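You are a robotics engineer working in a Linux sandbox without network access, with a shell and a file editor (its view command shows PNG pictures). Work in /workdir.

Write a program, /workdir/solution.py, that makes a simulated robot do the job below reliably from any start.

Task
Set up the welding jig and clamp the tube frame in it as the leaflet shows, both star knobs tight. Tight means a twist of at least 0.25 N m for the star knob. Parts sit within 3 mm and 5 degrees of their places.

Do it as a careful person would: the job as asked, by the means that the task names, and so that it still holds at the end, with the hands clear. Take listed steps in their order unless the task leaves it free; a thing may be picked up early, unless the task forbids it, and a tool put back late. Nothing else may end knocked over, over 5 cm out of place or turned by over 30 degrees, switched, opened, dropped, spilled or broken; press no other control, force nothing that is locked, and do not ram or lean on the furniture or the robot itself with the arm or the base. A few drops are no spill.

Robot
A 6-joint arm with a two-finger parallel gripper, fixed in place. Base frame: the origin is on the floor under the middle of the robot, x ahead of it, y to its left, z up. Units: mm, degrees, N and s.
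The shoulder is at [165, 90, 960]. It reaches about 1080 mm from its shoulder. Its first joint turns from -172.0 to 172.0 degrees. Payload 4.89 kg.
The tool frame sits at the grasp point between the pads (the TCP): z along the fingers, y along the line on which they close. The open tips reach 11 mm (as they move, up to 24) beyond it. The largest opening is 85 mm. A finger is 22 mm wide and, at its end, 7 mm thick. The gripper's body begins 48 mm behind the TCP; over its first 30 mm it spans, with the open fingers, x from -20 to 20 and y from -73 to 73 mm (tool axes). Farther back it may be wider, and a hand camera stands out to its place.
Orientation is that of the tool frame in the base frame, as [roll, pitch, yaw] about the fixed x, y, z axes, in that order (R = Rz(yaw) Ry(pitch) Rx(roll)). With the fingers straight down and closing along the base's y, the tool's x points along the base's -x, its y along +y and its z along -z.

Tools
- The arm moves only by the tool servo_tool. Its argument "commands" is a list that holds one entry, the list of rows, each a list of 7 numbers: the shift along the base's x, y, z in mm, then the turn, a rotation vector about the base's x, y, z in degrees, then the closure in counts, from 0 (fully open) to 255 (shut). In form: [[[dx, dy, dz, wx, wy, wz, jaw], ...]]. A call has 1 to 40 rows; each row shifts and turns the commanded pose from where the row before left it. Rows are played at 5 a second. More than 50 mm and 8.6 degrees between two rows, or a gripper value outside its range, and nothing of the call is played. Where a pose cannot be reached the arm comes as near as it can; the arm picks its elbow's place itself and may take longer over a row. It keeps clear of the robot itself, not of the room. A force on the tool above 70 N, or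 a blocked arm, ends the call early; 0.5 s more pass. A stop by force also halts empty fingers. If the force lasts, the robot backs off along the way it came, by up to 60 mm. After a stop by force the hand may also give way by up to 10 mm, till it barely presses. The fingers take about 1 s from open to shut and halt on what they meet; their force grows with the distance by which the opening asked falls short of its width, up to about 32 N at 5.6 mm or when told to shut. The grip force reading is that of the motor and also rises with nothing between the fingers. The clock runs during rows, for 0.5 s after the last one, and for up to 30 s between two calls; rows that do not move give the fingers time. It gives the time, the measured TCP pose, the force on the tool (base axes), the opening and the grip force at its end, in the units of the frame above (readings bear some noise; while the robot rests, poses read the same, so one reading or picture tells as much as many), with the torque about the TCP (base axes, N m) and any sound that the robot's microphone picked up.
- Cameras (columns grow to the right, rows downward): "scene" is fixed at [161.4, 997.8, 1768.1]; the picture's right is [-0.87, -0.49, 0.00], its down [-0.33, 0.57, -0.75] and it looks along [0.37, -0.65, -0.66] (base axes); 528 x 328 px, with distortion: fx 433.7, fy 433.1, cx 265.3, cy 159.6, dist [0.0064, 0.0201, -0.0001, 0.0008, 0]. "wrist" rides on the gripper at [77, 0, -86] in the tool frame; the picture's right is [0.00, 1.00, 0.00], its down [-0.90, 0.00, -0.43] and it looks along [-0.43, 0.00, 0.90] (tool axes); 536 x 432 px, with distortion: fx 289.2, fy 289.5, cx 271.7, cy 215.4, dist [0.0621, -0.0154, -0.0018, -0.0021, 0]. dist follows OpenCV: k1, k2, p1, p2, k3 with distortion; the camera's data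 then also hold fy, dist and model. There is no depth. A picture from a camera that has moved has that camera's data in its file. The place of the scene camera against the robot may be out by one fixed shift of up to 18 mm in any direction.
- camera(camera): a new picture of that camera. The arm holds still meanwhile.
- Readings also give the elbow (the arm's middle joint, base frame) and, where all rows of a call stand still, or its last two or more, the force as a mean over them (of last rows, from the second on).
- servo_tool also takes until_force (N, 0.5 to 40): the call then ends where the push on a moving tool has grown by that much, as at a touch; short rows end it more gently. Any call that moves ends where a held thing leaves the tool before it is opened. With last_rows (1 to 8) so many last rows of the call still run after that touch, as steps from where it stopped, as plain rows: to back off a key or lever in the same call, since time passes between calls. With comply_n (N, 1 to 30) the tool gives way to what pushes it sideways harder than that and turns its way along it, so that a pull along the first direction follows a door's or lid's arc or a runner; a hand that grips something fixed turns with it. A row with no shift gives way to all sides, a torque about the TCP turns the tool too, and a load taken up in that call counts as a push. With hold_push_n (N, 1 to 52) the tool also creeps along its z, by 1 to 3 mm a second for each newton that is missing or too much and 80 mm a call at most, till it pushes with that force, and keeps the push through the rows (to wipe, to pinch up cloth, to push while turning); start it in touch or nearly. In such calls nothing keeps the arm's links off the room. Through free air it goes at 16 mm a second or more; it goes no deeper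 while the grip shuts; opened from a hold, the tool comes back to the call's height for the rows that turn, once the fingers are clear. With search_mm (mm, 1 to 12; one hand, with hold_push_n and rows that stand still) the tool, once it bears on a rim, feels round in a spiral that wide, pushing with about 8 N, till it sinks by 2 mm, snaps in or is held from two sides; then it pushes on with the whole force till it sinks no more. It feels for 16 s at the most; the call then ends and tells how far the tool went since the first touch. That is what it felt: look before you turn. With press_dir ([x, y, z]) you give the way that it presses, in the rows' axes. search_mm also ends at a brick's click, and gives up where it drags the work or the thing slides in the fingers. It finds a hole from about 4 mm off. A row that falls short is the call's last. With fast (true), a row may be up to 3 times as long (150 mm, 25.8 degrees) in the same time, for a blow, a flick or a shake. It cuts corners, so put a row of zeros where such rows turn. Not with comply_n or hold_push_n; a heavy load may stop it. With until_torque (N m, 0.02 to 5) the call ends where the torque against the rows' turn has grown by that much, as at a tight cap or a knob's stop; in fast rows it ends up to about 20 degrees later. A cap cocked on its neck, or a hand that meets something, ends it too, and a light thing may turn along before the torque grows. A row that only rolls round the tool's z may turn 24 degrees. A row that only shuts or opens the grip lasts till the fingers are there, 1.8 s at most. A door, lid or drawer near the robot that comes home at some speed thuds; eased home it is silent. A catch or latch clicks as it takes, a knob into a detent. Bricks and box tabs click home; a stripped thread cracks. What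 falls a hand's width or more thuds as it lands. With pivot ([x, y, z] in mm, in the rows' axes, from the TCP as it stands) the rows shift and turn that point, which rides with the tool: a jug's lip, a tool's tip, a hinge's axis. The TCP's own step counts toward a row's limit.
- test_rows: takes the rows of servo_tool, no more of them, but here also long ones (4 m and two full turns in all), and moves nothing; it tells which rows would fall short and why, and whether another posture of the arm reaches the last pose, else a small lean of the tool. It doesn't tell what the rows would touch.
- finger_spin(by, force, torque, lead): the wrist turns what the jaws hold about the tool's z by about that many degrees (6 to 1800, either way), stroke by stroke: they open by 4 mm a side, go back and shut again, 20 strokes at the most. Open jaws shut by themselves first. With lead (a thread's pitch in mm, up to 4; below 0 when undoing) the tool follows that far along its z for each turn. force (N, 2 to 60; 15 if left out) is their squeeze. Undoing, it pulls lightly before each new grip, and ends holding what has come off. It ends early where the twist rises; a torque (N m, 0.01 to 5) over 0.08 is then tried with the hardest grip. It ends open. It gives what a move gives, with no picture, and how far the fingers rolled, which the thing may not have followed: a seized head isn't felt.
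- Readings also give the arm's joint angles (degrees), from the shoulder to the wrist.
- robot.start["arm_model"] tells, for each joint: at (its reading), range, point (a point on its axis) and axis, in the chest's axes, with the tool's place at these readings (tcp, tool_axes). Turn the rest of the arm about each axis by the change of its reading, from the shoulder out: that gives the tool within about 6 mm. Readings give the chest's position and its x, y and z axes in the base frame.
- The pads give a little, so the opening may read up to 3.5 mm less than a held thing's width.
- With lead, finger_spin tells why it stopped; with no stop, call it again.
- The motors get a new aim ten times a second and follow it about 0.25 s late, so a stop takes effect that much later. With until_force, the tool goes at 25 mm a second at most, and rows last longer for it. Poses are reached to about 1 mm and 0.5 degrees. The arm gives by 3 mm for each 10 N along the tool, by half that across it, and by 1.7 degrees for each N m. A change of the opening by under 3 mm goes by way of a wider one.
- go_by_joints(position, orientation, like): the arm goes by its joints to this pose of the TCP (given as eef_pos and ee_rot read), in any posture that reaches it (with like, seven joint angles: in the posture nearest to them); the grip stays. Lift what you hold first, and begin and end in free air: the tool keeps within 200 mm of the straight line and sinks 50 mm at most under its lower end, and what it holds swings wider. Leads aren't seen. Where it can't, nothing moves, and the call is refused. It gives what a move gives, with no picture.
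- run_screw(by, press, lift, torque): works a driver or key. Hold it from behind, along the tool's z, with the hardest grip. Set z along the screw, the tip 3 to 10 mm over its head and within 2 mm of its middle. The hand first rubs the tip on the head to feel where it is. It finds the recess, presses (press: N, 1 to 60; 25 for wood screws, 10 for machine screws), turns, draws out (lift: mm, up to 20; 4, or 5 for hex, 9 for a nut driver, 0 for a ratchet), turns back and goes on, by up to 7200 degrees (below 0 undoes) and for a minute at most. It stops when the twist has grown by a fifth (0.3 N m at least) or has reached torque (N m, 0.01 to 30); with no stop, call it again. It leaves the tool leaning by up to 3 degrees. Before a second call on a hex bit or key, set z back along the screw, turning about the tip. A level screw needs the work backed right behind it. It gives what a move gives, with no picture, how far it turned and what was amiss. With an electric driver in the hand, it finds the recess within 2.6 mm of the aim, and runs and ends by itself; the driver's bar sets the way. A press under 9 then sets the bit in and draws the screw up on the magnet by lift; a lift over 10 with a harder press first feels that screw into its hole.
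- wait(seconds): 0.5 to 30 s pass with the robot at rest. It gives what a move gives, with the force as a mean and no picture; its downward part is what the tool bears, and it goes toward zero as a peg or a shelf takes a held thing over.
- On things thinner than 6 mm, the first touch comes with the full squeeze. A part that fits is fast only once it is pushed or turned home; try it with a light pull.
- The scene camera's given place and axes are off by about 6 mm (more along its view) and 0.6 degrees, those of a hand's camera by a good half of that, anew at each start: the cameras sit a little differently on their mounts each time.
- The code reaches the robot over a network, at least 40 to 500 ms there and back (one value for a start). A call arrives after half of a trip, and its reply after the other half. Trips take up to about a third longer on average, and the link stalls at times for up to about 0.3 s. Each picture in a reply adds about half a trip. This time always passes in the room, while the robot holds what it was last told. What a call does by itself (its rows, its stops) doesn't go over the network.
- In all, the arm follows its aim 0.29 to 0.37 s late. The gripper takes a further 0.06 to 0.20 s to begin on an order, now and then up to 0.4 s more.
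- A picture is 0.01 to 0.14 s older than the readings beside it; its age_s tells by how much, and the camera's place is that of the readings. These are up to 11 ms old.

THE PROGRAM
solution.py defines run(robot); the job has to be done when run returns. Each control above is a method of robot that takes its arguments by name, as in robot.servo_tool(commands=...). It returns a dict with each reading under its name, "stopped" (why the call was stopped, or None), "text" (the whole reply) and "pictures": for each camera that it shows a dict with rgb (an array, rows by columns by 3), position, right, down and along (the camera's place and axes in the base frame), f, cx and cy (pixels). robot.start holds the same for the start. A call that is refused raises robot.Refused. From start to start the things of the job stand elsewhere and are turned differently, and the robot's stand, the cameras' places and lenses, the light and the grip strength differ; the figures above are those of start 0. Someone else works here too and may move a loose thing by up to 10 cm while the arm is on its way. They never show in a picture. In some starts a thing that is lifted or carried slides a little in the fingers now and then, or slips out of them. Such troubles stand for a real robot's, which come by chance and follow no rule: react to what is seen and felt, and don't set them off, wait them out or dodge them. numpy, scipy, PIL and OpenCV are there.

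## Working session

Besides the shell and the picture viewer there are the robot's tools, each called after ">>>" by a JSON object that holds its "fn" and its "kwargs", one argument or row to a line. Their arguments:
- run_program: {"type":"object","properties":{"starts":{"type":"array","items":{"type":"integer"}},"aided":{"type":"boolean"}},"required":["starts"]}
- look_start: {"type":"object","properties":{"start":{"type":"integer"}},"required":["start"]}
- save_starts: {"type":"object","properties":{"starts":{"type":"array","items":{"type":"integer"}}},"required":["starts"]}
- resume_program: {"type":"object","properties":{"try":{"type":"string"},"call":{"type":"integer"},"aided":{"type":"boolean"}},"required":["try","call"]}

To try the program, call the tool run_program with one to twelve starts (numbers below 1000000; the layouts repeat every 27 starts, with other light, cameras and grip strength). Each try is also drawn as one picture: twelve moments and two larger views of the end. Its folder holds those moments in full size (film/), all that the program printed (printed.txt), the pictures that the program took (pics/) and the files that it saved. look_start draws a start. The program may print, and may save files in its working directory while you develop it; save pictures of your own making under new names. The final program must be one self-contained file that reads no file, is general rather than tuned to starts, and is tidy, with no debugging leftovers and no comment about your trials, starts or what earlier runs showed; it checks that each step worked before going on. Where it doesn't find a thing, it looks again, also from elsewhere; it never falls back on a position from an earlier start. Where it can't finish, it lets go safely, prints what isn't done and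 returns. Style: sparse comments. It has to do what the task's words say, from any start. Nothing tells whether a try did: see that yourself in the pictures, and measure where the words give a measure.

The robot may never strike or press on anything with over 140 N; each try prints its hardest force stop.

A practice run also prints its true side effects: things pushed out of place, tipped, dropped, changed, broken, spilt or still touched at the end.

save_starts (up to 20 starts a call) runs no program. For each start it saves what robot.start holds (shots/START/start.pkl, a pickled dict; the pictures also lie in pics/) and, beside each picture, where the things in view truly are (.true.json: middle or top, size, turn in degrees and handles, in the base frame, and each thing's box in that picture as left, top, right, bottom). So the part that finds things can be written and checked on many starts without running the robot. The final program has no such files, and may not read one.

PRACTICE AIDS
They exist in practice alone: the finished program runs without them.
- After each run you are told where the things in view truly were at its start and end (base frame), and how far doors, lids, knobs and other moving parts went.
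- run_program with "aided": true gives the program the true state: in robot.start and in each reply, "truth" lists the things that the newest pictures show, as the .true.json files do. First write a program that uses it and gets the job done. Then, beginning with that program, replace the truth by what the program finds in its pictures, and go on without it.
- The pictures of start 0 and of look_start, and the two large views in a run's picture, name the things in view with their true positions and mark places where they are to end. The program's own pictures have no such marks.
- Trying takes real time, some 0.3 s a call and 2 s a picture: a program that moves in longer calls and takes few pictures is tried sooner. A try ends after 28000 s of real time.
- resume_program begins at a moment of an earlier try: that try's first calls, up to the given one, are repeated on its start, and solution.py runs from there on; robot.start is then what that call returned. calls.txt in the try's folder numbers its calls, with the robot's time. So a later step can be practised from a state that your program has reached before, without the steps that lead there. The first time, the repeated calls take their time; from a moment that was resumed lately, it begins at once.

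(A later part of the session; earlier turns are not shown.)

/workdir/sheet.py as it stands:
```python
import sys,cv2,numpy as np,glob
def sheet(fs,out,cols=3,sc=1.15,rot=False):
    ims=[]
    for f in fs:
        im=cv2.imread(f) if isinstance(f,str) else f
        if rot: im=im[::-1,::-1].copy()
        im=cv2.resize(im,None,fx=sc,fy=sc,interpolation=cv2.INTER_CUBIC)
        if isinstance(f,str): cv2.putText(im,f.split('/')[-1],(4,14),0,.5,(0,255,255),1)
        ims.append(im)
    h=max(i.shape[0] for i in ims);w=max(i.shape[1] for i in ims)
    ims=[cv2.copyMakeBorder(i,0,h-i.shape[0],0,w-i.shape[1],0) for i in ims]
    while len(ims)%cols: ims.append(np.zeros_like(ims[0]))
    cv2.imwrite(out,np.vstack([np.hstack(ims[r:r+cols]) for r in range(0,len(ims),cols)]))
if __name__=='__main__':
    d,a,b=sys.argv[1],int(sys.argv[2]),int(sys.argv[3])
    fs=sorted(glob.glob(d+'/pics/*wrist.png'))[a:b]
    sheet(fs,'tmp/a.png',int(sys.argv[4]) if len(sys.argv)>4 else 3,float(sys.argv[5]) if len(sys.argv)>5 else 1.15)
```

```bash
cd /workdir && cat src/m_arm.py src/n_plan.py src/o_survey.py src/z_run.py
```

```text
class Arm:
    """Moves the tool, keeps track of its pose and takes pictures."""

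    ROLL_LIMIT = 168.0

    def __init__(self, robot):
        self.robot = robot
        self.mount = np.zeros(6)
        self.bias = np.zeros(3)
        self.jaw = 0.0
        self.note(robot.start)
        self.aim = self.pose
        model = robot.start["arm_model"]
        base, shoulder, _, elbow, wrist1, wrist2, wrist3 = np.array(model["point"], float)
        side, along = np.array(model["axis"][1], float), np.array(model["tool_axes"][2], float)
        span = lambda v: np.linalg.norm(v - side * (v @ side))
        self.base = base + robot.start["chest position"]
        self.links = span(elbow - shoulder), span(wrist1 - elbow)
        self.side_offset = (wrist2 - base) @ side
        self.hand_length = (model["tcp"] - wrist2) @ along
        self.wrist_length = np.linalg.norm(wrist3 - wrist2 - along * ((wrist3 - wrist2) @ along))

    def note(self, reply):
        self.reply = reply
        self.pose = Pose(np.array(reply["eef_pos"], float) + self.bias,
                         Rotation.from_euler("xyz", reply["ee_rot"], degrees=True).as_matrix())
        self.opening = float(reply["opening"])
        return reply

    def call(self, control, **arguments):
        try:
            return getattr(self.robot, control)(**arguments)
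        except self.robot.Refused as refusal:
            raise Trouble(f"the robot refused a call: {refusal}") from refusal

    def wait(self, seconds):
        self.note(self.call("wait", seconds=seconds))

    def rebase(self, shift):
        """Makes the pose readings agree with the camera's."""
        self.bias = self.bias + shift
        self.pose, self.aim = self.pose.moved(shift), self.aim.moved(shift)

    def wrist(self, p, along):
        """For a tool at p pointing along: the fifth joint's axis, the wrist's place from the shoulder, the side axis."""
        centre = p - self.hand_length * along - self.base
        radius = max(np.hypot(*centre[:2]), self.side_offset + 1)
        side = level(heading(centre) - np.degrees(np.arcsin(self.side_offset / radius)) + 90)
        axis = unit(cross(along, side))
        return axis, centre - self.wrist_length * axis - self.side_offset * side, side

    def roll(self, pose):
        """The last joint's angle at this pose."""
        axis = self.wrist(pose.p, pose.R[:, 2])[0]
        return np.degrees(np.arctan2(axis @ pose.R[:, 1], -axis @ pose.R[:, 0]))

    def stretch(self, pose):
        """The share of its full length to which the arm is stretched at this pose."""
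        return np.linalg.norm(self.wrist(pose.p, pose.R[:, 2])[1]) / sum(self.links)

    def reaches(self, pose, limit=0.99):
        _, wrist, side = self.wrist(pose.p, pose.R[:, 2])
        outward = cross(side, UP) @ wrist
        return (self.stretch(pose) < limit and outward > 220 and abs(side @ pose.R[:, 2]) < 0.85
                and abs(self.roll(pose)) < self.ROLL_LIMIT)

    def path(self, start, goal, step=45.0, swing=8.0):
        """Poses from start to goal: straight in space, with the last joint turning evenly within its range."""
        rolls = self.roll(start), self.roll(goal)

        def at(t):
            p = start.p + t * (goal.p - start.p)
            along = unit((1 - t) * start.R[:, 2] + t * goal.R[:, 2])
            x = turn(along, rolls[0] + t * (rolls[1] - rolls[0])) @ -self.wrist(p, along)[0]
            return Pose(p, np.c_[x, cross(along, x), along])

        probes = [at(t) for t in np.linspace(0, 1, 9)]
        angle = 8 * max(np.linalg.norm(turn_between(a.R, b.R)) for a, b in zip(probes, probes[1:]))
        count = int(max(np.linalg.norm(goal.p - start.p) / step, angle / swing)) + 1
        return [at((i + 1) / count) for i in range(count)]

    def play(self, poses, rest=0, **options):
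        """Runs through these poses; returns why the arm stopped early, or None."""
        poses = list(poses) + [poses[-1]] * rest
        for first in range(0, len(poses), 40):
            chunk = poses[first:first + 40]
            rows = [np.r_[b.p - a.p, turn_between(a.R, b.R), self.jaw].tolist()
                    for a, b in zip([self.aim] + chunk, chunk)]
            reply = self.note(self.call("servo_tool", commands=[rows], **options))
            if not reply["stopped"] and not options and np.linalg.norm(self.pose.p - chunk[-1].p) > 3:
                self.wait(1.0)
            if reply["stopped"] or np.linalg.norm(self.pose.p - chunk[-1].p) > 6:
                self.aim = self.pose
                return reply["stopped"] or "fell short"
            half_turn = Rotation.from_rotvec(turn_between(chunk[-1].R, self.pose.R) / 2, degrees=True)
            self.aim = Pose((chunk[-1].p + self.pose.p) / 2, half_turn.as_matrix() @ chunk[-1].R)
        return None

    def route(self, goals, step=45.0):
        poses = [self.aim]
        for goal in goals:
            poses += self.path(poses[-1], goal, step)
        return poses[1:]

    def move(self, *goals, step=45.0, **options):
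        return self.play(self.route(goals, step), **options)

    def go(self, *goals, step=45.0):
        """A move through free air, which has to arrive."""
        why = self.move(*goals, step=step)
        if why == "fell short":
            why = self.move(goals[-1], step=step)
        if why:
            raise Trouble(f"the arm stopped on its way: {why}")

    def settle(self, goal, within=0.3):
        """Corrects the small error that a move leaves."""
        for _ in range(4):
            if np.linalg.norm((goal.p - self.pose.p)[:2]) < within and np.linalg.norm(turn_between(goal.R, self.pose.R)) < 0.3:
                break
            self.aim = self.pose
            self.move(goal, rest=1)
        self.aim = self.pose

    def set_opening(self, width):
        self.jaw = float(np.clip((85.2 - width) / 0.337, 0, 255))

    def fingers(self, width):
        """Opens or shuts the fingers with the arm at rest."""
        self.set_opening(width)
        self.note(self.call("servo_tool", commands=[[[0.0] * 6 + [self.jaw]] * 2]))

    def spin(self, degrees, **options):
        """Turns what the fingers hold along a thread; returns why that ended early, or None."""
        self.note(self.call("finger_spin", by=degrees, lead=float(np.sign(degrees)) * THREAD_PITCH, **options))
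        self.aim = self.pose
        return self.reply["stopped"]

    def look(self):
        picture = self.call("camera", camera="wrist")["pictures"]["wrist"]
        return View(picture, self.mount, self.opening)

    def facing(self, point):
        return heading(np.asarray(point) - self.base)


def camera_pose(target, distance, yaw, pitch):
    """Tool pose that puts target a little above the picture's middle, seen at pitch degrees from straight down."""
    axes = tool_axes(yaw, pitch + 10 - CAMERA_LEAN)
    sight = level(yaw) * np.sin(np.radians(pitch)) - UP * np.cos(np.radians(pitch))
    return Pose(target - distance * sight - axes @ CAMERA_AT, axes)


# For each kind: the width between the pads, the height of the gripped spot, and how far the tips pass that spot.
HOLDS = {STOP: (24.8, 38, 12), LOCATOR: (11.4, 56.5, 9.5), BARREL: (23, 15, 7), WASHER: (24, 6, 4.5), KNOB: (37, 20, 9),
         CLAMP: (25, 7, 5.5), LONG_TUBE: (25, 14, 10), SHORT_TUBE: (25, 14, 10)}
HAND_BACK = [box((20, 105), (-30, 30), (-140, -68)), lathe((46, -78), (46, -190)), lathe((75, -190), (75, -310))]


@dataclass
class Grip:
    """A way to hold a part: the tool's pose in the part's frame, the part's axis that is pinched, and a cost."""
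    tool: Pose
    across: np.ndarray
    width: float
    cost: float


def side_grips(kind, rough, shift, flip):
    """Grips on the part's sides, as it is mounted."""
    width, height, depth = HOLDS[kind]
    height, tip = 44 if kind is LOCATOR and rough else height, tip_reach(width)
    tips = box((-11, 11), (-width / 2 - 7, width / 2 + 7), (tip,))
    contact = box(shift + np.arange(-10, 11, 4) if kind.long else (0,), (0,), np.arange(kind.height, 2 * height - kind.height, -0.5))
    widest = (60 if kind.long else 180) if rough else 0 if kind is KNOB else 30
    for lean, side in itertools.product(np.arange(-widest, widest + 1, 7.5), (0, -8, 8, -16, 16) if kind.long and rough else (0,)):
        axes = tool_axes(flip, lean) @ turn(X, side)
        deepest = Pose(np.array([shift, 0, height]) - axes[:, 2] * (tip - depth), axes)
        least = max(deepest(tips)[:, 2].min() - 0.9, -9) / axes[2, 2] if abs(lean) < 63 else 0
        for less in max(least, 0) + np.arange(0, depth, 2.5):
            tool = deepest.moved(-less * axes[:, 2])
            x, _, z = tool.inverse()(contact).T
            overlap = np.sum((np.abs(x) < 9.5) & (z < tip - 2)) / 2
            if overlap >= 3.5:
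                yield Grip(tool, Y, width, abs(shift) / (12 if kind.long else 8) + less / 3 + abs(side) / 2 + 3 / overlap)


def end_grips(kind, shift, flip):
    """Grips on the top and the underside of a part that lies on its side."""
    for lean, past, roll in itertools.product(np.arange(-45, 46, 15) if kind.long else (0,),
                                              (7, 3, -1, -4) if kind.height < 30 else (7, 3), (90, -90)):
        axes = turn(X, roll) @ tool_axes(flip, lean)
        tool = Pose(kind.middle + shift * X - axes[:, 2] * (tip_reach(kind.height) - past), axes)
        yield Grip(tool, UP, kind.height, 3 + kind.height / 15 + abs(shift) / 12 - past / 5)


@functools.cache
def grips(kind, rough):
    """Ways to hold this kind. Rough ones only serve to bring it nearer or to stand it up."""
    shifts = np.arange(-1, 1.1, 1 / 3) * kind.high[0] * (0.7 if rough else 0.2) if kind.long else (0, -4, 4, -7, 7)
    ways = []
    for shift, flip in itertools.product(shifts, (0, 180) if kind.period == 360 else (0,)):
        ways += itertools.chain(side_grips(kind, rough, shift, flip), end_grips(kind, shift, flip) if rough else ())
    return ways


def tilts(ways, poses):
    """For each grip and each pose of the part, the fingers' angle from straight down; 180 where a pad would be under it."""
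    ups = np.array([pose.R[2] for pose in poses]).T
    slant = np.abs([grip.across for grip in ways] @ ups)
    angles = np.degrees(np.arccos(np.clip([-grip.tool.R[:, 2] for grip in ways] @ ups, -1, 1)))
    return np.where(slant < slant.min(1, keepdims=True) + 0.1, angles, 180.0)


@functools.cache
def symmetries(kind, step=15):
    """Motions of the part that leave its shape in place."""
    spins = [turn(UP, yaw) for yaw in np.arange(0, 360, kind.period or step)]
    flips = [np.eye(3)] if kind in (STOP, LOCATOR, KNOB) else [np.eye(3), turn(Y, 180)]
    return [Pose(kind.middle - flip @ spin @ kind.middle, flip @ spin) for flip in flips for spin in spins]


@functools.cache
def hand(opening):
    return Kind("hand", None, hand_blocks(opening) + HAND_BACK, spacing=100.0)


@dataclass
class Plan:
    """Where the tool takes a part and where it leaves it."""
    grip: Grip
    pick: Pose
    put: Pose
    open_to_pick: float
    open_to_leave: float
    cost: float


class Planner:
    """Chooses grips and ways that keep the hand clear of everything else."""

    def __init__(self, arm, bench):
        self.arm, self.bench = arm, bench
        self.failed = []
        side = [box(np.arange(-300, 561, 30), (y,), np.arange(0, 300, 30)) for y in (-730, 730)]
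        self.walls = bench.jig(np.vstack(side + [box((560,), np.arange(-720, 721, 30), np.arange(0, 500, 30))]))

    def obstacles(self, near, without=None):
        points = np.vstack([thing.cloud() for thing in self.bench.things() if thing is not without] + [self.walls])
        offset = points - near
        reach = np.where(offset[:, 2] < -40, 0, 150 + 1.5 * np.maximum(offset[:, 2], 0))
        return points[np.hypot(offset[:, 0], offset[:, 1]) < reach]

    def standoff(self, tool, back=75.0):
        """The pose from which the tool comes in along its fingers."""
        return tool.moved(-back * tool.R[:, 2])

    def stance(self, tool, width, points, play):
        """(cost, opening) of the hand at this pose, or None. play lists how much wider the fingers may open."""
        shut = Thing(hand(width), tool)
        if shut.bottom < self.bench.table + 0.6 or not self.arm.reaches(tool) or not self.arm.reaches(self.standoff(tool)):
            return None
        tight = shut.gap(points)
        if tight < 0.8 or any(np.linalg.norm(tool.p - bad.p) < 3 and np.abs(tool.R - bad.R).max() < 0.2 for bad in self.failed):
            return None
        options = []
        for i, wider in enumerate(play):
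            opened = Thing(hand(width + wider), tool)
            room = min(tight, opened.gap(points))
            if room > 0.8 and opened.bottom > self.bench.table + 0.3:
                options.append((i + max(5 - room, 0) ** 2 / 3 + max(10 - room, 0) / 10, width + wider))
            if room > tight - 1:
                break
        if not options:
            return None
        cost, opening = min(options)
        return cost + max(self.arm.stretch(tool) - 0.96, 0) * 70, opening

    def best_stance(self, grip, poses, angles, points, play):
        """(cost, opening, tool pose) of the best way to have this grip on the part in one of these poses, or None."""
        tools = [(pose @ grip.tool, angle) for pose, angle in zip(poses, angles) if angle < 63]
        options = [(angle / 15 + (self.arm.roll(tool) / 130) ** 2, tool) for tool, angle in tools]
        best = None
        for cost, tool in sorted(options, key=lambda option: option[0]):
            if best and best[0] < cost + 0.3:
                break
            stance = self.stance(tool, grip.width, points, play)
            if stance and (best is None or cost + stance[0] < best[0]):
                best = cost + stance[0], stance[1], tool
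        return best

    def plan(self, thing, goal, rough=False, limit=np.inf, ignore=None):
        """The best way to bring this thing to the goal pose in one grip, or None."""
        kind, ways = thing.kind, grips(thing.kind, rough)
        spins = symmetries(STOP if kind is KNOB else kind)
        starts = [thing.pose @ s for s in (spins if rough else symmetries(kind))]
        ends = [goal @ s for s in spins]
        here, there = self.obstacles(thing.centre, ignore or thing), self.obstacles(goal.p, ignore or thing)
        first, last = tilts(ways, starts), tilts(ways, ends)
        least = [grip.cost for grip in ways] + (first.min(1) + last.min(1)) / 15
        least[np.maximum(first.min(1), last.min(1)) > 63] = np.inf
        best = None
        for i in np.argsort(least, kind="stable"):
            if least[i] >= (best.cost - 1.0 if best else limit):
                break
            pick = self.best_stance(ways[i], starts, first[i], here, (14, 10, 7))
            put = pick and self.best_stance(ways[i], ends, last[i], there, (8, 5))
            if put and (best is None or ways[i].cost + pick[0] + put[0] < best.cost):
                best = Plan(ways[i], pick[2], put[2], pick[1], put[1], ways[i].cost + pick[0] + put[0])
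        return best

    def correction(self, thing, goal):
        """A plan for the small move from where the thing is to this pose, or None."""
        plan = self.plan(thing, thing.pose)
        if plan:
            plan.put = goal @ thing.pose.inverse() @ plan.pick
        return plan

    def free_places(self, thing, rest, count):
        """Poses of the thing on the bench top in this rest, within easy reach and away from all else."""
        bench, kind = self.bench, thing.kind
        others = cKDTree(np.vstack([other.cloud()[:, :2] for other in bench.things() if other is not thing]))
        spots = bench.jig(box(np.arange(-130, 151, 20), np.arange(-560, 561, 20), (-PLATE_HEIGHT,)))
        spots = spots[[not any(solid.covers(spot) for solid in bench.solids) for spot in spots]]
        away = np.linalg.norm((spots - self.arm.base)[:, :2], axis=1)
        detour = np.linalg.norm(spots - thing.centre, axis=1)
        options = []
        for yaw in np.arange(0, 360, 30) if kind.long or abs(rest[2, 2]) < 0.9 else (0,):
            axes = turn(UP, yaw) @ rest
            points = spots[:, None] + (kind.core[:30] - kind.middle) @ axes.T
            room = others.query(points[..., :2], distance_upper_bound=200)[0].min(1)
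            room[bench.jig.inverse()(points)[..., 0].min(1) < WORK_AREA[0][0] + 35] = 0
            score = np.minimum(room, 70) - np.abs(away - 630) / 6 - detour / 40
            for _ in range(count):
                i = np.argmax(score)
                origin = spots[i] - axes @ kind.middle * [1, 1, 0] - UP * (kind.corners @ axes[2]).min()
                options += [(score[i], Pose(origin, axes))] * int(room[i] > 25)
                score[np.linalg.norm(spots - spots[i], axis=1) < 90] = -np.inf
        return [pose for _, pose in sorted(options, key=lambda option: -option[0])]

    def cheapest(self, thing, places, limit=16):
        """Which of these places the thing is most easily brought to, or None."""
        best = None
        for place in places:
            plan = self.plan(thing, place, True, limit - 1)
            if plan and (best is None or plan.cost < limit):
                best, limit = place, min(plan.cost, limit)
        return best

    def stopover(self, thing, goal=None):
        """Where to put a thing so that it gets a step nearer to standing upright within reach of the goal, or None."""
        kind, table = thing.kind, self.bench.table
        usable = lambda place, end, rough, limit: self.plan(Thing(kind, place), end, rough, limit, ignore=thing)
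        stood_up = lambda place: Pose(np.r_[Thing(kind, place).centre[:2], table])
        upright = (place for place in self.free_places(thing, kind.rests[0], 4)[:12] if not goal or usable(place, goal, False, 6))
        tipping = (place.moved(5 * UP) for angle in (35, -35) if kind.height < 26 and not thing.upright
                   for place in self.free_places(thing, turn(X, angle), 1))
        lying = (place for place in self.free_places(thing, kind.rests[1], 2)
                 if not kind.long and usable(place, stood_up(place), True, 14))
        return self.cheapest(thing, upright) or self.cheapest(thing, tipping) or self.cheapest(thing, lying)

    def parking(self, held, width):
        """A plan that leaves the load, as it is held now, on a free part of the bench top; or None."""
        grip = Grip(held.pose.inverse(), held.pose.R[1], width, 0.0)
        thing = Thing(held.kind, self.arm.pose @ held.pose)
        for rest in held.kind.rests:
            for place in self.free_places(thing, rest, 3):
                ends = [place @ s for s in symmetries(held.kind)]
                put = self.best_stance(grip, ends, tilts([grip], ends)[0], self.obstacles(place.p), (8, 5))
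                if put:
                    return Plan(grip, self.arm.pose, put[2], width, put[1], put[0])
        return None

    def raised(self, tool, held):
        """This pose lifted till hand and load pass over the parts, and drawn in where that is out of reach."""
        points = np.vstack([hand(30).corners] + (held.blocks() if held else []))
        tallest = max(thing.top for thing in self.bench.things() if thing is not self.bench.leaflet)
        tool = tool.moved(UP * max(tallest + 18 - tool(points)[:, 2].min(), 0))
        for _ in range(12):
            if not self.arm.reaches(tool):
                tool = tool.moved(-10 * level(self.arm.facing(tool.p)))
        return tool

    def way(self, goal, held=None):
        """Poses that lead to goal over the parts and past the leaflet. held is the load in the tool's frame."""
        start, end = self.raised(self.arm.aim, held), self.raised(goal, held)
        tall = np.vstack([self.bench.leaflet.cloud(), self.walls])
        detours = [[]]
        for pull in (60, 130, 200):
            back = -pull * self.bench.jig.R[:, 0]
            first, last = start.moved(back), end.moved(back)
            detours += [[first], [last], [first, last]]

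        def room(goals):
            poses = self.arm.route(goals)
            if not all(self.arm.reaches(pose, 0.998) for pose in poses):
                return -1.0
            return min(min(Thing(hand(85), pose).gap(tall, 25), Thing(held.kind, pose @ held.pose).gap(tall, 25) if held else 25)
                       for pose in poses)

        options = [[start] + detour + [end, goal] for detour in detours]
        enough = min(room([start]), 25.0) - 1
        return next((goals for goals in options if room(goals) > enough), None) or max(options, key=room)


PLATE_LEVEL = 772.0
# Spots on the plate, with the camera's turn, pitch and distance, from which the plate and the camera are measured.
MEASURING_VIEWS = ((60, -110, -150, 10, 220), (0, -110, -80, 45, 235), (-70, 0, -10, 5, 200), (0, 110, 60, 45, 235),
                   (60, 110, 130, 10, 220), (60, 0, -10, 50, 380))
SURVEY_SPOTS = ((150, 0), (130, 260), (130, 500), (-90, 480), (-90, 240), (-130, 0), (-100, -240), (-100, -480),
                (130, -500), (130, -260))


def sight_plate(arm):
    """The plate's rough pose, and a picture that shows all of it."""
    for azimuth in (0, 40, -40, 20, -20, 60, -60):
        arm.go(Pose(arm.base * [1, 1, 0] + 600 * level(azimuth) + (PLATE_LEVEL + 380) * UP, tool_axes(azimuth)))
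        found = find_plate(arm.look(), PLATE_LEVEL)
        for _ in range(3):
            pose = found and camera_pose(found[0].p, 370, heading(found[0].R[:, 0]), 8)
            if not pose or not arm.reaches(pose):
                break
            arm.go(pose)
            view = arm.look()
            found = find_plate(view, found[0].p[2])
            if found and found[2]:
                return found[0], view
    raise Trouble("the jig's plate is nowhere to be seen")


def measure_jig(arm):
    """The plate's exact pose. The same pictures tell how the camera sits on the hand."""
    for _ in range(2):
        jig, view = sight_plate(arm)
        views = [view]
        for x, y, yaw, pitch, distance in MEASURING_VIEWS:
            arm.go(camera_pose(jig([x, y, 0]), distance, arm.facing(jig.p) + yaw, pitch))
            views.append(arm.look())
        jig, mount, counts, misfit = calibrate(views, jig, arm.mount)
        if sum(counts) > 60 and misfit < 0.5:
            arm.mount = mount
            arm.rebase(views[-1].tool.p - arm.pose.p)
            return jig
    raise Trouble("the plate's holes could not be measured")


def survey_pose(arm, jig, target, distance, swing, steepest):
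    """A pose, well short of the leaflet, from which the camera sees this spot of the bench."""
    yaw = heading(jig.R[:, 0])
    yaw += wrap(arm.facing(target) - yaw) / 2
    for share, pitch in itertools.product((1, 0.5), range(steepest, 57, 6)):
        pose = camera_pose(target, distance, yaw + share * swing, pitch)
        if arm.reaches(pose) and jig.inverse()(pose.p)[0] < 150:
            return pose
    return None


def survey(arm, jig, go, spots, distance, swing=0.0, steepest=8):
    """Pictures of these spots of the bench top, which are given in the jig's frame."""
    views = []
    for x, y in spots:
        pose = survey_pose(arm, jig, jig([x, y, -PLATE_HEIGHT]), distance, swing, steepest)
        if pose:
            go(pose)
            views.append(arm.look())
    return views


def explore(arm):
    """Measures the jig and maps what stands and lies round it."""
    jig = measure_jig(arm)
    arm.go(Pose(jig([50, 0, 270]), tool_axes(heading(jig.R[:, 0]), 30)))
    ahead = arm.look()
    views = survey(arm, jig, arm.go, SURVEY_SPOTS, 390)
    bench = Bench(jig, np.median([wood_tone(view) for view in views], 0))
    bench.leaflet = bench.find_leaflet(ahead)
    for rack in Finder(bench, views).find([RACK])[:1]:
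        bench.rack = rack
        bench.solids.append(rack)
    bench.observe(views, thorough=False)
    return bench


def run(robot):
    arm, job, faults = Arm(robot), None, []
    try:
        job = Job(arm, explore(arm))
        trouble = job.do()
        faults += [str(trouble)] if trouble else job.faults()
        job.stand_clear()
    except Trouble as trouble:
        faults.append(str(trouble))
    left = [kind.name for kind, _ in job.open_places()] if job else [kind.name for kind in KINDS]
    if left:
        faults.append("still to be mounted: " + ", ".join(left))
    print("Not done: " + "; ".join(faults) if faults else "The frame is clamped in the jig and both knobs are tight.")
```

```bash
cd /workdir && cat devtail.py dev.py summ.py build.py ed.py; ls runs | tail -30; df -h /workdir | tail -1
```

```text
import pickle as _pk, time as _time, traceback as _tb, base64 as _b64
class Recorder:
    def __init__(s, robot, n0=0):
        s.r, s.start, s.Refused, s.n, s.calls, s.n0 = robot, robot.start, robot.Refused, n0, [], n0
        s.f = open('log.txt', 'w', buffering=1); s.states = {}; s.notes = []
    def __getattr__(s, name):
        def call(**k):
            r = getattr(s.r, name)(**k); s.n += 1
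            s.calls.append((name, k, {a: b for a, b in r.items() if a != 'pictures'}))
            if name == 'camera': s.say('cam')
            else:
                rows = np.array(k['commands'][0]) if 'commands' in k else np.zeros((0, 7))
                o = ' '.join(f'{a}={b}' for a, b in k.items() if a != 'commands')
                s.say(f"{name[:5]} n{len(rows)} d{rows[:, :3].sum(0).round(1).tolist()} j{rows[-1, 6] if len(rows) else 0:.0f} {o} -> t{r['time']:.0f} {r['eef_pos']} {r['ee_rot']} F{r['force']} M{r['moment']} o{r['opening']} {r['stopped'] or ''}"
                      + (' ' + repr(r['text'][:700]) if name == 'finger_spin' or 'search_mm' in k or 'sound' in r['text'] else ''))
            return r
        return call
    def say(s, *a): print(s.n, *a, file=s.f)
def _pack(t): return t and (t.kind.name, t.pose.p, t.pose.R, t.askew)
def _state(job):
    a, b = job.arm, job.bench
    return dict(mount=a.mount, bias=a.bias, jaw=a.jaw, aim=(a.aim.p, a.aim.R), pose=(a.pose.p, a.pose.R), opening=a.opening, jig=(b.jig.p, b.jig.R), wood=b.wood, rack=_pack(b.rack), leaflet=_pack(b.leaflet),
                loose=[_pack(t) for t in b.loose], mounted=[_pack(t) for t in b.mounted], held=_pack(job.held))
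def _unpack(t): return t and Thing({k.name: k for k in KINDS + (RACK, LEAFLET)}[t[0]], Pose(np.array(t[1]), np.array(t[2])), askew=len(t) > 3 and t[3])
def _bench(st):
    b = Bench(Pose(*map(np.array, st['jig'])), np.array(st['wood'])); b.rack, b.leaflet = _unpack(st['rack']), _unpack(st['leaflet'])
    if b.rack: b.solids.append(b.rack)
    b.loose, b.mounted = [_unpack(t) for t in st['loose']], [_unpack(t) for t in st['mounted']]
    return b
def _show(x):
    if isinstance(x, Thing): return f'{x.kind.name}@{x.centre.round(1).tolist()}' + ('' if x.upright else f'ax{x.pose.R[:, 2].round(2).tolist()}') + '~' * x.askew + (f'q{x.quality:.2f}' if x.quality else '')
    if isinstance(x, Pose): return str(x.p.round(1).tolist())
    if isinstance(x, Kind): return x.name
    if isinstance(x, Plan): return f'plan(c{x.cost:.1f} t{np.degrees(np.arccos(-x.pick.R[2, 2])):.0f},{np.degrees(np.arccos(-x.put.R[2, 2])):.0f} w{x.grip.width:.0f}{"X" * int(x.grip.across[2] > .9)} o{x.open_to_pick:.0f},{x.open_to_leave:.0f})'
    if isinstance(x, View): return 'view'
    if isinstance(x, np.ndarray): return str(x.round(2).tolist())
    if isinstance(x, float): return f'{x:.2f}'
    if isinstance(x, (list, tuple)): return '[' + ', '.join(map(_show, x)) + ']'
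    return str(x)[:60]
_REC = None; _JOB = None
def _trace(owner, name):
    f = getattr(owner, name) if owner else globals()[name]
    def g(*a, **k):
        global _JOB
        if owner in (Job, Handler): _JOB = a[0]
        if name in ('mount', 'recover', 'faults'): _REC.states[_REC.n] = _state(a[0]); _dump()
        if name == 'look' and _JOB: _REC.notes.append((_REC.n + 1, _state(_JOB), [x.name for x in _tb.extract_stack() if x.name != 'g'][-4:]))
        if owner in (Job, Handler): _REC.say('>', name, *map(_show, a[1:]))
        try: r = f(*a, **k)
        except Trouble as e: _REC.say('!', name, e); raise
        if r is not None and name != 'look': _REC.say('<', name, _show(r))
        return r
    setattr(owner, name, g) if owner else globals().__setitem__(name, g)
for _c in (Job, Handler):
    for _n in list(vars(_c)):
        if callable(getattr(_c, _n)) and _n not in ('__init__', 'travel', 'overview', 'put', 'holding', 'check_hold', 'over', 'open_places', 'long_parts', 'pictures', 'withdraw'): _trace(_c, _n)
_trace(None, 'seat_on_jig')
_INJECT = {}
_travel = Handler.travel
def _drop_travel(self, goal):
    if self.held and self.holding() and _tb.extract_stack()[-3].name == 'g' and _tb.extract_stack()[-2].name == 'insert':
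        rng = _REC.__dict__.setdefault('rng', np.random.default_rng(int(abs(sum(_REC.r.start['pictures']['scene']['position'])) * 1000)))
        done = _REC.__dict__.setdefault('dropped', [])
        name = self.held.kind.name
        chance, most, far = _INJECT.get(name, (0, 0, 0))
        if done.count(name) < most and rng.random() < chance:
            done.append(name)
            way = self.planner.way(goal, self.held); poses = self.arm.route(way, 20); k = len(self.arm.route(way[:1], 20))
            n = min(k + int(rng.random() * far / 20), len(poses) - 1)
            _REC.say('INJECT', name)
            rows = [np.r_[b.p - a.p, turn_between(a.R, b.R), 255 if i < n - 2 else np.clip((85.2 - self.width - 12) / .337, 0, 255)].tolist() for i, (a, b) in enumerate(zip([self.arm.aim] + poses, poses[:n + 2]))]
            self.arm.note(_REC.servo_tool(commands=[rows[:40]])); self.arm.aim = self.arm.pose; self.arm.fingers(0)
            raise Trouble('injected drop')
    _travel(self, goal)
Handler.travel = _drop_travel
_trace(Arm, 'look'); _trace(Bench, 'observe'); _trace(None, 'jig_offset'); _trace(None, 'seat_in_fingers')
def _dump(): _pk.dump(dict(calls=_REC.calls, states=_REC.states, notes=_REC.notes, n0=_REC.n0, start={a: b for a, b in _REC.start.items() if a != 'pictures'}), open('rec.pkl', 'wb'))
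_RESUME = None
_run = run
def run(robot):
    global _REC, explore
    _REC = Recorder(robot, _RESUME['n'] if _RESUME else 0)
    if _RESUME:
        _REC.start = dict(_RESUME['start'])
        def explore(arm):
            st = _RESUME['state']
            arm.mount, arm.bias, arm.jaw, arm.opening = np.array(st['mount']), np.array(st['bias']), st['jaw'], st['opening']
            arm.aim, arm.pose = Pose(*map(np.array, st['aim'])), Pose(*map(np.array, st['pose']))
            return _bench(st)
        init = Job.__init__
        def init2(self, arm, bench):
            init(self, arm, bench); self.held = _unpack(_RESUME['state']['held']); self.width = 20
            for t in bench.mounted: self.goals[t] = min(PLACES[t.kind], key=lambda p: np.linalg.norm(bench.jig(p.p) - t.pose.p))
            if self.held: self.recover()
        Job.__init__ = init2
    try: _run(_REC)
    except Exception: print(_tb.format_exc()[-300:]); _REC.say(_tb.format_exc())
    finally: _dump(); print('calls', _REC.n, 'cpu', round(_time.process_time()))
import glob,pickle,json,cv2,numpy as np,time
for _f in sorted(glob.glob('/workdir/src/[a-y]_*.py')): exec(compile(open(_f).read(),_f,'exec'))
from sheet import sheet
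import os
RD=lambda d: f'data/{d}' if os.path.exists(f'data/{d}') else f'runs/{d}'
def tool_of(r): return Pose(np.array(r['eef_pos'],float),Rotation.from_euler('xyz',r['ee_rot'],degrees=True).as_matrix())
def pload(f):
    c=json.load(open(f.replace('.png','.json'))); c['rgb']=cv2.imread(f)[:,:,::-1].copy(); return c
def vload(f,mount=np.zeros(6),opening=85): return View(pload(f),mount,opening)
def wr(d): return sorted(glob.glob(f'{RD(d)}/pics/*wrist.png'),key=lambda f:int(f.split('/')[-1].split('_')[0]))
def bgr(v): return np.ascontiguousarray(v.rgb[:,:,::-1].astype(np.uint8))
def cont(im,m,c=(0,255,0)): cv2.drawContours(im,cv2.findContours(m.astype(np.uint8),cv2.RETR_LIST,cv2.CHAIN_APPROX_NONE)[0],-1,c,1); return im
def load_survey(d):
    L=pickle.load(open(f'{RD(d)}/log.pkl','rb'))
    return Pose(L['jig'][0],turn(UP,L['jig'][1])),[vload(f,L['mount']) for f in wr(d)[-18:]],L
SURV=[d.split('/')[-1] for d in sorted(glob.glob('data/010_*'))]
TN={'stop pin':'stop pin','long tube':'long frame tube','short tube':'short frame tube','locating pin':'locating pin','hinge barrel':'hinge barrel','bridge clamp':'bridge clamp','washer':'thick washer','star knob':'star knob'}
def overlay(v,things,c=(0,255,0)):
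    im=cv2.resize(bgr(v),None,fx=2,fy=2,interpolation=cv2.INTER_CUBIC)
    for t in things:
        if v.frames(t.cloud()).any():
            for p in t.outline(v,3)[1]:
                q=(p*2+.5).round().astype(int)
                if 0<=q[0]<im.shape[1]-1 and 0<=q[1]<im.shape[0]-1: im[q[1]:q[1]+2,q[0]:q[0]+2]=c
    return im
_t=open('/workdir/devtail.py').read()
exec(_t[_t.index('def _unpack'):_t.index('_REC = None')])
def rec(d): return pickle.load(open(f'{RD(d)}/rec.pkl','rb'))
def looks(d,tag=None):
    """(call, view, bench, held, state, stack) of each look after the survey"""
    R=rec(d)
    cams=[R['n0']+i+1 for i,c in enumerate(R['calls']) if c[0]=='camera']; files=wr(d)[1:] if not R['n0'] else wr(d)[-len(cams):]
    for n,st,stack in R['notes']:
        if tag and not any(t in stack for t in tag.split('|')): continue
        f=files[cams.index(n)] if n in cams[:len(files)] else ''
        if os.path.exists(f): yield n,vload(f,np.array(st['mount']),st['opening']),_bench(st),_unpack(st['held']),st,stack
def crop(im,c,w,h):
    x,y=int(np.clip(c[0]-w//2,0,im.shape[1]-w)),int(np.clip(c[1]-h//2,0,im.shape[0]-h)); return im[y:y+h,x:x+w].copy()
def label(im,s): cv2.putText(im,s,(4,16),0,.55,(0,255,255),1,cv2.LINE_AA); return im
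def at(d,n):
    for x in looks(d):
        if x[0]==n: return x
def evid(B,v,c):
    m=B.evidence(v)[c]; return cv2.cvtColor(((m+1)*127).astype(np.uint8),cv2.COLOR_GRAY2BGR)
def half(im): return cv2.resize(im,None,fx=.5,fy=.5,interpolation=cv2.INTER_AREA)
def truth(d):
    k=int(d.split('start')[1])%27; T={}
    for f in glob.glob(f'shots/{k}/pics/*.true.json')+glob.glob(f'shots/{k+27}/pics/*.true.json'):
        for t in json.load(open(f))['things']: T[(t['name'],round(t['centre'][0]/8),round(t['centre'][1]/8))]=t
    return list(T.values())
def terr(t,T):
    c=[np.linalg.norm((t.centre-x['centre'])[:2]) for x in T if x['name']==TN[t.kind.name]]
    return min(c) if c else -1
def survey_views(d):
    R=rec(d); st=R['states'][min(R['states'])]; n=min(R['states'])
    k=sum(c[0]=='camera' for c in R['calls'][:n]); return [vload(f,np.array(st['mount'])) for f in wr(d)[1:k+1]],_bench(st)
import sys,glob,re
for d in sorted(glob.glob(f'runs/{sys.argv[1]}_start*'),key=lambda s:int(s.split('start')[1])):
    if len(sys.argv)>2 and d.split('start')[1] not in sys.argv[2:]: continue
    out=[];last='';kind='';ins=False
    for l in open(d+'/log.txt'):
        n,_,r=l.strip().partition(' ')
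        sh=lambda s:re.sub(r'(\d)\.\d(?=[],])',r'\1',s).replace(', ',',')
        if r.startswith('> mount'): kind=r[8:].split(' [')[0]
        if r.startswith('> insert'): ins=True
        if r.startswith('> set_down'): ins=False
        if r.startswith('! '):
            m=r.split(' ',2)[2][:60].replace('the ','').replace('arm stopped on its way: stopped in ','')
            if (n,m)!=last: out.append(f'{n}!{m}'); last=(n,m)
        elif r.startswith('< observe') and r!='< observe []': out.append(f'{n}+'+sh(r[11:-1])[:110]) if int(n)>60 or r.count('@')<15 else out.append(f'found {r.count("@")}')
        elif r.startswith(('> shift','> drag','> reject','> unscrew')): out.append(f'{n}'+r[2:].split('@')[0])
        elif r.startswith('> nudge') and 'tube' not in r: out.append(f'{n}'+r[2:].split('@')[0])
        elif r.startswith('> nudge'): out.append('n')
        elif r.startswith('INJECT'): out.append(n+r)
        elif r.startswith('< feel_in'): out[-1]+=f'>{float(r[10:]):.0f}'
        elif r.startswith('< lower') and abs(float(r[8:])-(7.6 if kind=='star knob' and ins else 0))>2.0: out.append(f'{n}{kind[:3] if ins else "low"}{float(r[8:]):.0f}')
        elif r.startswith('< faults'): out.append('END'+r[9:])
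        elif 'Error' in r: out.append(l.strip()[:100])
    print(d.split('/')[1],' '.join(out[:70]),'\n')
# build.py            -> clean solution;  build.py dev -> with recorder;  build.py dev RUN CALL -> resume state
import glob,sys,pickle,base64
src=''.join(open(f).read() for f in sorted(glob.glob('/workdir/src/[a-z]_*.py')))
a=sys.argv[1:]
if a:
    tail=open('/workdir/devtail.py').read()
    if len(a)>2:
        R=pickle.load(open(f'/workdir/runs/{a[1]}/rec.pkl','rb')); n=int(a[2])
        tail=tail.replace('_RESUME = None','_RESUME = _pk.loads(_b64.b64decode(%r))'%base64.b64encode(pickle.dumps(dict(n=n,state=R['states'][n],start=R['start']))))
    import os
    if os.environ.get('INJECT'): tail=tail.replace('_INJECT = {}','_INJECT = '+os.environ['INJECT'])
    src+=tail
open('/workdir/solution.py','w').write(src)
def P(f): return '/workdir/'+(f if f.startswith(('dev','build','summ')) else 'src/'+f)
def sub(f,a,b):
    s=open(P(f)).read(); assert s.count(a)==1,(f,a,s.count(a)); open(P(f),'w').write(s.replace(a,b))
def between(f,a,b,new):
    s=open(P(f)).read(); i=s.index(a); j=s.index(b,i) if b else len(s); open(P(f),'w').write(s[:i]+new+s[j:])
010_start12
010_start13
010_start17
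010_start21
010_start22
010_start4
010_start5
010_start7
011_start0
011_start1
012_start10
012_start12
012_start17
012_start2
012_start22
012_start3
012_start4
012_start5
012_start6
012_start7
012_start8
012_start9
013_start12
013_start17
013_start22
013_start4
013_start5
013_start7
013_start8
013_start9
/dev/vda        252G  1.8G   80G   3% /
```

```bash
cd /workdir && python summ.py 013; ls runs/013_start5 runs/013_start17; for s in 5 9 12 22 4 8; do echo == $s; grep -B8 '< grip False' runs/013_start$s/log.txt | cut -c1-230 | head -24; done
```

```text
013_start4 found 20 55sto-2 155sto-4 n n n n 311loc-2 376+hinge barrel@[806,-209,751]q1.00 376!fingers missed hinge barrel n 432bri17>2 524shift star knob 550+star knob@[680,-201,753]q0.99 END[] 

013_start5 found 20 72sto-2 90sto18>-2 112sto-2 124!row 11: held thin 127+stop pin@[621,-596,752]ax[-0.84,-0.55,0]q0.96 133+stop pin@[621,-596,752]ax[-0.83,-0.55,0]q0.89 148sto-2 153shift stop pin 167low-3 176+stop pin@[619,-550,766]q1.00 189sto-2 n 239+long tube@[787,214,752]q0.99,long tube@[649,12,784]ax[-1,0,0]q0.70 239!fingers missed long tube 239shift long tube 241!long tube is no longer where it was 259lon3 n n 318!row 11: held thin 321+short tube@[710,306,752]q0.99 327+short tube@[711,306,752]q0.99 n 382loc-2 387shift locating pin 413+locating pin@[660,211,750]ax[0.99,0,-0.12]q0.98 413shift locating pin 432+locating pin@[660,210,773]q1.00 438!row 26: held thin 441+locating pin@[632,-188,782]ax[-0.09,0.99,-0.12]q0.63 447+locating pin@[654,285,750]ax[0.25,0.96,-0.12]q0.69 447shift locating pin 449+locating pin@[660,130,782]ax[0.97,-0.19,-0.12]q0.65,locating pin@[734,129,782]ax[-0.99,-0.11,-0.12]q0.67 455!locating pin is no longer where it was 457+locating pin@[792,-38,782]ax[-0.43,-0.89,-0.12]q0.85 533+locating pin@[790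,-33,782]ax[-0.54,-0.83,-0.12]q0.61 608!no locating pin is to be seen 610+locating pin@[790,-34,782]ax[-0.57,-0.81,-0.12]q0.72 616+locating pin@[652,224,750]ax[-0.02,0.99,-0.12]q0.61 616shift locating pin 618+locating pin@[626,48,750]ax[-0.06,0.99,-0.12]q0.65 624!locating pin is no longer where it was 627+locating pin@[793,-36,782]ax[-0.45,-0.89,-0.12]q0.83 703+locating pin@[791,-33,782]ax[-0.55,-0.83,-0.12]q0.70 719+locating pin@[656,-215,782]ax[0.98,-0.13,-0.12]q0.63 785!no locating pin is to be seen 

013_start7 found 20 58sto-2 80sto-2 143shift stop pin 169+stop pin@[764,297,752]ax[-0,0.87,0]q0.99 169shift stop pin 189+stop pin@[749,312,766]q1.00 203sto-2 n n n n 383loc-2 453bri14>-0 END[] 

013_start8 found 20 117sto-2 152sto18>-2 n n n n n 300reject short tube 306+short tube@[753,24,785]q0.64 306!short tube does not sit in its place n 364sho14 n 420loc-2 501bri14>-0 529shift washer 554+washer@[620,279,745]q1.00 567+washer@[620,279,745]q1.00 567!fingers missed washer 601nudge bridge clamp 620nudge bridge clamp 663shift star knob 689+star knob@[641,240,753]q1.00 END[] 

013_start9 found 20 53sto-3 72sto-2 105sto-2 134!row 8: held thing 137+stop pin@[821,-558,766]q1.00 143+stop pin@[821,-557,766]q1.00 156sto-2 n n 238+short tube@[775,371,753]q0.99,short tube@[787,61,785]ax[-0.01,1,0]q0.74 238!fingers missed short tube 238shift short tube 240!short tube is no longer where it was n n 346loc-2 506shift star knob 531+star knob@[660,199,753]q1.00 544sta10 END[] 

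013_start12 found 20 62sto-2 141sto17>-2 161sto18>-2 n n n 296+short tube@[791,557,752]q0.99,short tube@[684,178,784]ax[1,0,0]q0.62 296!fingers missed short tube n n n n n 486shift bridge clamp 513+bridge clamp@[710,389,746]q0.98 535shift bridge clamp 563+bridge clamp@[708,349,746]q0.98 n n 642nudge bridge clamp 649nudge bridge clamp 683shift star knob 706+star knob@[769,329,753]q0.99 END[] 

013_start17 found 21 150sto-2 n n n n 347loc18>14 

013_start22 found 20 86sto18>-2 125sto19>-2 132shift stop pin 152+stop pin@[693,268,752]ax[0.87,-0,0]q0.99 152shift stop pin 171+stop pin@[679,282,766]q0.98 183sto-2 n n n 311+short tube@[6,622,752]q1.00,short tube@[216,394,784]ax[0,0.71,0]q0.82 311!fingers missed short tube n 382loc-2 476nudge bridge clamp END[] 

runs/013_start17:
calls.txt
film.png
log.txt
printed.txt
rec.pkl
solution.py

runs/013_start5:
calls.txt
film.png
log.txt
printed.txt
rec.pkl
solution.py
== 5
228 cam
228 < observe []
228 > grip long tube@[836.7, 243.0, 752.8]q0.93 plan(c1.7 t0,0 w25 o39,33)
229 servo n3 d[-0.0, -0.5, -0.5] j137  -> t440 [837.3, 242.3, 843.4] [-179.8, 0.1, 171.4] F[1.1, -0.4, -0.3] M[0.0, 0.02, 0.01] o39.9 
230 servo n15 d[-0.3, 0.1, -74.9] j137 until_force=6 -> t444 [837.5, 242.3, 787.2] [-179.7, 0.0, 171.4] F[-0.4, -0.1, 1.0] M[0.0, 0.03, 0.0] o39.9 stopped in row 13: the force on the tool changed by as much as was asked; the comma
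231 servo n2 d[0.0, 0.0, 0.0] j137  -> t445 [837.4, 242.2, 787.3] [-179.8, 0.1, 171.4] F[0.0, -0.1, 1.2] M[0.02, 0.0, -0.01] o39.9 
232 servo n3 d[0.0, 0.2, 30.0] j137  -> t446 [837.0, 242.2, 816.7] [180.0, -0.3, 171.4] F[-1.0, 0.4, 0.5] M[-0.03, 0.0, 0.0] o39.9 
233 servo n2 d[0.1, 0.1, 45.0] j137  -> t447 [837.1, 240.9, 861.3] [179.9, -0.1, 171.5] F[-0.3, 0.0, -0.4] M[0.0, -0.02, 0.02] o40.0 
233 < grip False
== 9
225 servo n3 d[0.4, 0.8, 0.4] j137  -> t426 [704.5, 381.4, 843.7] [-179.9, 0.0, 130.4] F[-0.4, -0.4, 0.5] M[0.01, -0.02, 0.01] o40.0 
226 servo n16 d[0.1, 0.1, -75.1] j137 until_force=6 -> t430 [705.2, 382.3, 769.0] [-179.9, 0.0, 130.5] F[0.7, -0.2, 0.6] M[0.0, 0.03, 0.01] o40.0 
227 servo n2 d[-0.5, -0.6, -0.5] j137  -> t431 [705.2, 382.3, 769.0] [-179.9, 0.0, 131.0] F[0.1, 0.4, 0.4] M[-0.01, 0.01, 0.0] o40.0 
228 servo n2 d[-0.5, -0.6, -0.5] j137  -> t432 [704.7, 381.6, 767.7] [-179.9, 0.0, 130.5] F[0.4, 0.0, -0.5] M[-0.04, -0.01, -0.03] o40.0 
229 servo n2 d[0.0, 0.0, 0.0] j253  -> t434 [704.7, 381.7, 767.7] [-179.9, 0.0, 130.5] F[0.5, -0.1, -0.1] M[0.02, 0.03, 0.01] o0.1 
230 servo n2 d[0.0, 0.0, 0.0] j137  -> t436 [704.7, 381.6, 767.7] [-179.9, 0.0, 130.5] F[0.9, -0.3, -0.3] M[-0.01, 0.02, -0.01] o39.0 
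231 servo n4 d[0.0, 0.0, 30.0] j137  -> t437 [704.0, 381.8, 798.1] [-179.9, 0.0, 130.5] F[0.2, -0.5, -0.1] M[0.01, 0.0, -0.03] o39.0 
232 servo n2 d[0.1, 0.1, 45.0] j137  -> t438 [704.1, 381.8, 842.1] [-180.0, 0.0, 130.5] F[0.2, -0.3, -0.2] M[-0.02, 0.03, 0.01] o39.0 
232 < grip False
== 12
283 < observe []
283 > grip short tube@[740.6, 545.9, 752.8]q0.96 plan(c1.4 t0,0 w25 o39,33)
284 servo n3 d[0.7, 0.2, -0.8] j137  -> t574 [741.1, 545.9, 843.2] [179.8, 0.1, -64.0] F[0.1, 0.0, 0.9] M[0.0, -0.02, 0.0] o39.7 
285 servo n16 d[-0.0, 0.1, -75.1] j137 until_force=6 -> t578 [741.7, 546.5, 766.9] [179.8, 0.1, -64.0] F[-1.0, 0.2, -0.6] M[0.01, -0.03, 0.01] o39.7 
286 servo n2 d[0.0, 0.0, 0.0] j253  -> t580 [741.6, 546.6, 766.8] [-180.0, -0.3, -64.1] F[-0.5, -0.5, 0.7] M[0.0, 0.0, 0.0] o0.1 
287 servo n2 d[0.0, 0.0, 0.0] j137  -> t582 [741.6, 546.6, 766.8] [-180.0, -0.3, -64.1] F[0.2, -0.1, -1.0] M[-0.03, -0.01, -0.03] o38.8 
288 servo n4 d[0.1, -0.0, 30.0] j137  -> t584 [741.7, 546.7, 796.1] [-180.0, -0.3, -64.1] F[0.3, -0.8, 0.6] M[0.02, 0.02, 0.0] o38.8 
289 servo n2 d[0.0, 0.1, 45.0] j137  -> t585 [741.5, 546.6, 840.4] [-180.0, -0.3, -64.1] F[-0.3, -0.1, 0.0] M[0.02, -0.07, -0.03] o38.8 
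289 < grip False
--
642 < errors [0.00, 17.66]
642 > nudge bridge clamp@[799.7, 99.5, 799.6]
642 > grip bridge clamp@[799.7, 99.5, 799.6] plan(c9.8 tnan,nan w25 o39,33)
643 servo n5 d[28.5, -5.2, -108.9] j137  -> t1331 [782.6, 94.1, 895.0] [-179.8, 0.0, -162.5] F[0.1, 0.2, 0.7] M[0.02, -0.02, 0.01] o39.9 
644 servo n16 d[0.7, 0.3, -75.6] j137 until_force=6 -> t1335 [783.3, 94.8, 831.1] [-179.8, -0.1, -162.5] F[-0.1, 0.2, 2.8] M[-0.07, 0.0, -0.04] o39.9 stopped in row 16: the force on the tool changed by as much as was asked; the co
645 servo n2 d[0.0, 0.0, 0.0] j137  -> t1336 [783.3, 94.8, 831.1] [-179.8, -0.1, -162.5] F[0.3, 0.1, 2.1] M[-0.08, 0.01, -0.01] o39.9 
646 servo n4 d[0.0, 0.1, 30.0] j137  -> t1338 [783.0, 95.1, 860.7] [-179.9, -0.1, -162.5] F[-1.0, 0.0, 0.3] M[0.01, 0.0, -0.01] o39.9 
647 servo n2 d[0.0, 0.1, 45.0] j137  -> t1340 [782.8, 93.9, 905.2] [-179.9, 0.0, -162.5] F[0.1, -1.1, -0.1] M[-0.02, -0.04, -0.01] o39.9 
647 < grip False
== 22
298 > grip short tube@[-29.3, 715.6, 752.7]q0.98 plan(c1.8 t0,0 w25 o39,33)
299 servo n3 d[0.4, 0.1, -0.1] j137  -> t620 [-29.8, 716.0, 843.4] [-179.8, 0.3, 21.9] F[0.1, 0.1, 0.0] M[-0.03, -0.01, -0.02] o39.0 
300 servo n16 d[0.2, 0.0, -75.1] j137 until_force=6 -> t624 [-29.6, 716.5, 768.4] [-179.8, 0.3, 22.0] F[-0.4, 0.1, -1.1] M[0.02, 0.02, 0.0] o39.0 
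301 servo n2 d[0.2, -0.4, -0.2] j137  -> t625 [-29.6, 716.4, 767.4] [179.9, -0.2, 22.0] F[-0.5, 0.1, -0.4] M[-0.02, 0.0, 0.0] o39.0 
302 servo n2 d[0.0, 0.0, 0.0] j253  -> t627 [-29.9, 715.5, 767.3] [179.9, -0.2, 22.0] F[-0.8, 0.0, -0.4] M[-0.02, -0.01, -0.03] o0.0 
303 servo n2 d[0.0, 0.0, 0.0] j137  -> t629 [-29.9, 715.5, 767.3] [179.9, -0.2, 22.0] F[-0.5, 0.4, -0.1] M[0.01, 0.0, 0.04] o38.8 
304 servo n4 d[-0.1, 0.0, 30.0] j137  -> t631 [-29.7, 716.4, 796.9] [179.9, -0.2, 22.0] F[-0.1, -0.5, -0.5] M[0.0, -0.01, -0.01] o38.8 
305 servo n2 d[-0.2, 0.0, 45.0] j137  -> t632 [-29.9, 715.3, 843.3] [-180.0, -0.2, 22.0] F[0.6, 1.2, -0.4] M[0.02, -0.07, 0.02] o38.8 
305 < grip False
== 4
363 servo n2 d[0.3, 0.1, 0.4] j143  -> t657 [806.8, -298.6, 772.8] [-179.8, -0.2, 150.1] F[0.1, -0.4, 0.2] M[-0.01, 0.01, 0.0] o37.6 
364 servo n2 d[0.1, 0.2, -0.5] j143  -> t658 [806.5, -298.8, 771.9] [179.8, 0.4, 150.1] F[-0.1, 0.1, -0.2] M[0.0, -0.02, 0.03] o37.6 
365 servo n2 d[0.4, 0.4, 0.4] j143  -> t659 [807.5, -297.9, 772.0] [-179.8, -0.2, 149.6] F[-0.1, -1.0, 0.3] M[-0.04, 0.0, 0.01] o37.6 
366 servo n2 d[-0.6, -0.5, 0.3] j143  -> t660 [806.7, -298.5, 772.8] [-179.8, -0.2, 150.1] F[-1.0, 1.0, -0.6] M[0.0, 0.0, -0.01] o37.6 
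367 servo n2 d[0.0, 0.0, 0.0] j253  -> t662 [806.7, -298.3, 772.6] [179.7, 0.0, 150.1] F[-0.4, 0.1, 0.6] M[0.0, 0.0, -0.01] o0.0 
368 servo n2 d[0.0, 0.0, 0.0] j143  -> t663 [806.7, -298.3, 772.6] [179.7, 0.0, 150.1] F[-1.2, 0.6, -0.1] M[0.02, -0.01, -0.01] o36.6 
369 servo n3 d[0.1, 0.0, 30.0] j143  -> t664 [806.6, -298.4, 802.0] [179.7, 0.0, 150.1] F[0.3, -0.3, 0.1] M[0.03, -0.02, -0.01] o36.6 
370 servo n2 d[0.0, -0.1, 45.0] j143  -> t665 [806.8, -299.8, 846.5] [179.7, 0.0, 150.1] F[-0.4, 1.0, 0.1] M[0.04, 0.0, 0.03] o36.6 
370 < grip False
== 8
556 cam
556 < observe []
556 > grip washer@[620.7, 279.3, 745.5]q1.00 plan(c2.1 t0,0 w24 o38,32)
557 servo n3 d[0.7, -0.1, 0.9] j140  -> t1074 [620.2, 279.8, 842.7] [-179.7, 0.0, -165.0] F[0.7, -0.4, -1.0] M[-0.02, -0.01, 0.04] o38.1 
558 servo n15 d[0.0, 0.0, -74.7] j140 until_force=6 -> t1078 [620.1, 278.4, 771.4] [179.9, 0.3, -165.1] F[0.0, 1.2, 0.3] M[0.0, 0.01, 0.01] o38.1 
559 servo n2 d[0.0, 0.0, 0.0] j140  -> t1079 [620.1, 278.5, 771.6] [179.9, 0.3, -165.0] F[-0.4, 0.0, 0.3] M[0.01, -0.03, -0.02] o38.1 
560 servo n3 d[-0.1, -0.0, 30.0] j140  -> t1080 [620.8, 280.1, 800.4] [179.9, 0.3, -165.0] F[-0.5, 0.8, 0.2] M[0.0, -0.02, 0.0] o38.1 
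561 servo n2 d[-0.2, -0.1, 45.0] j140  -> t1082 [620.3, 279.3, 844.1] [179.9, 0.3, -165.0] F[-0.6, -0.5, 0.3] M[-0.01, -0.02, -0.03] o38.1 
561 < grip False
```

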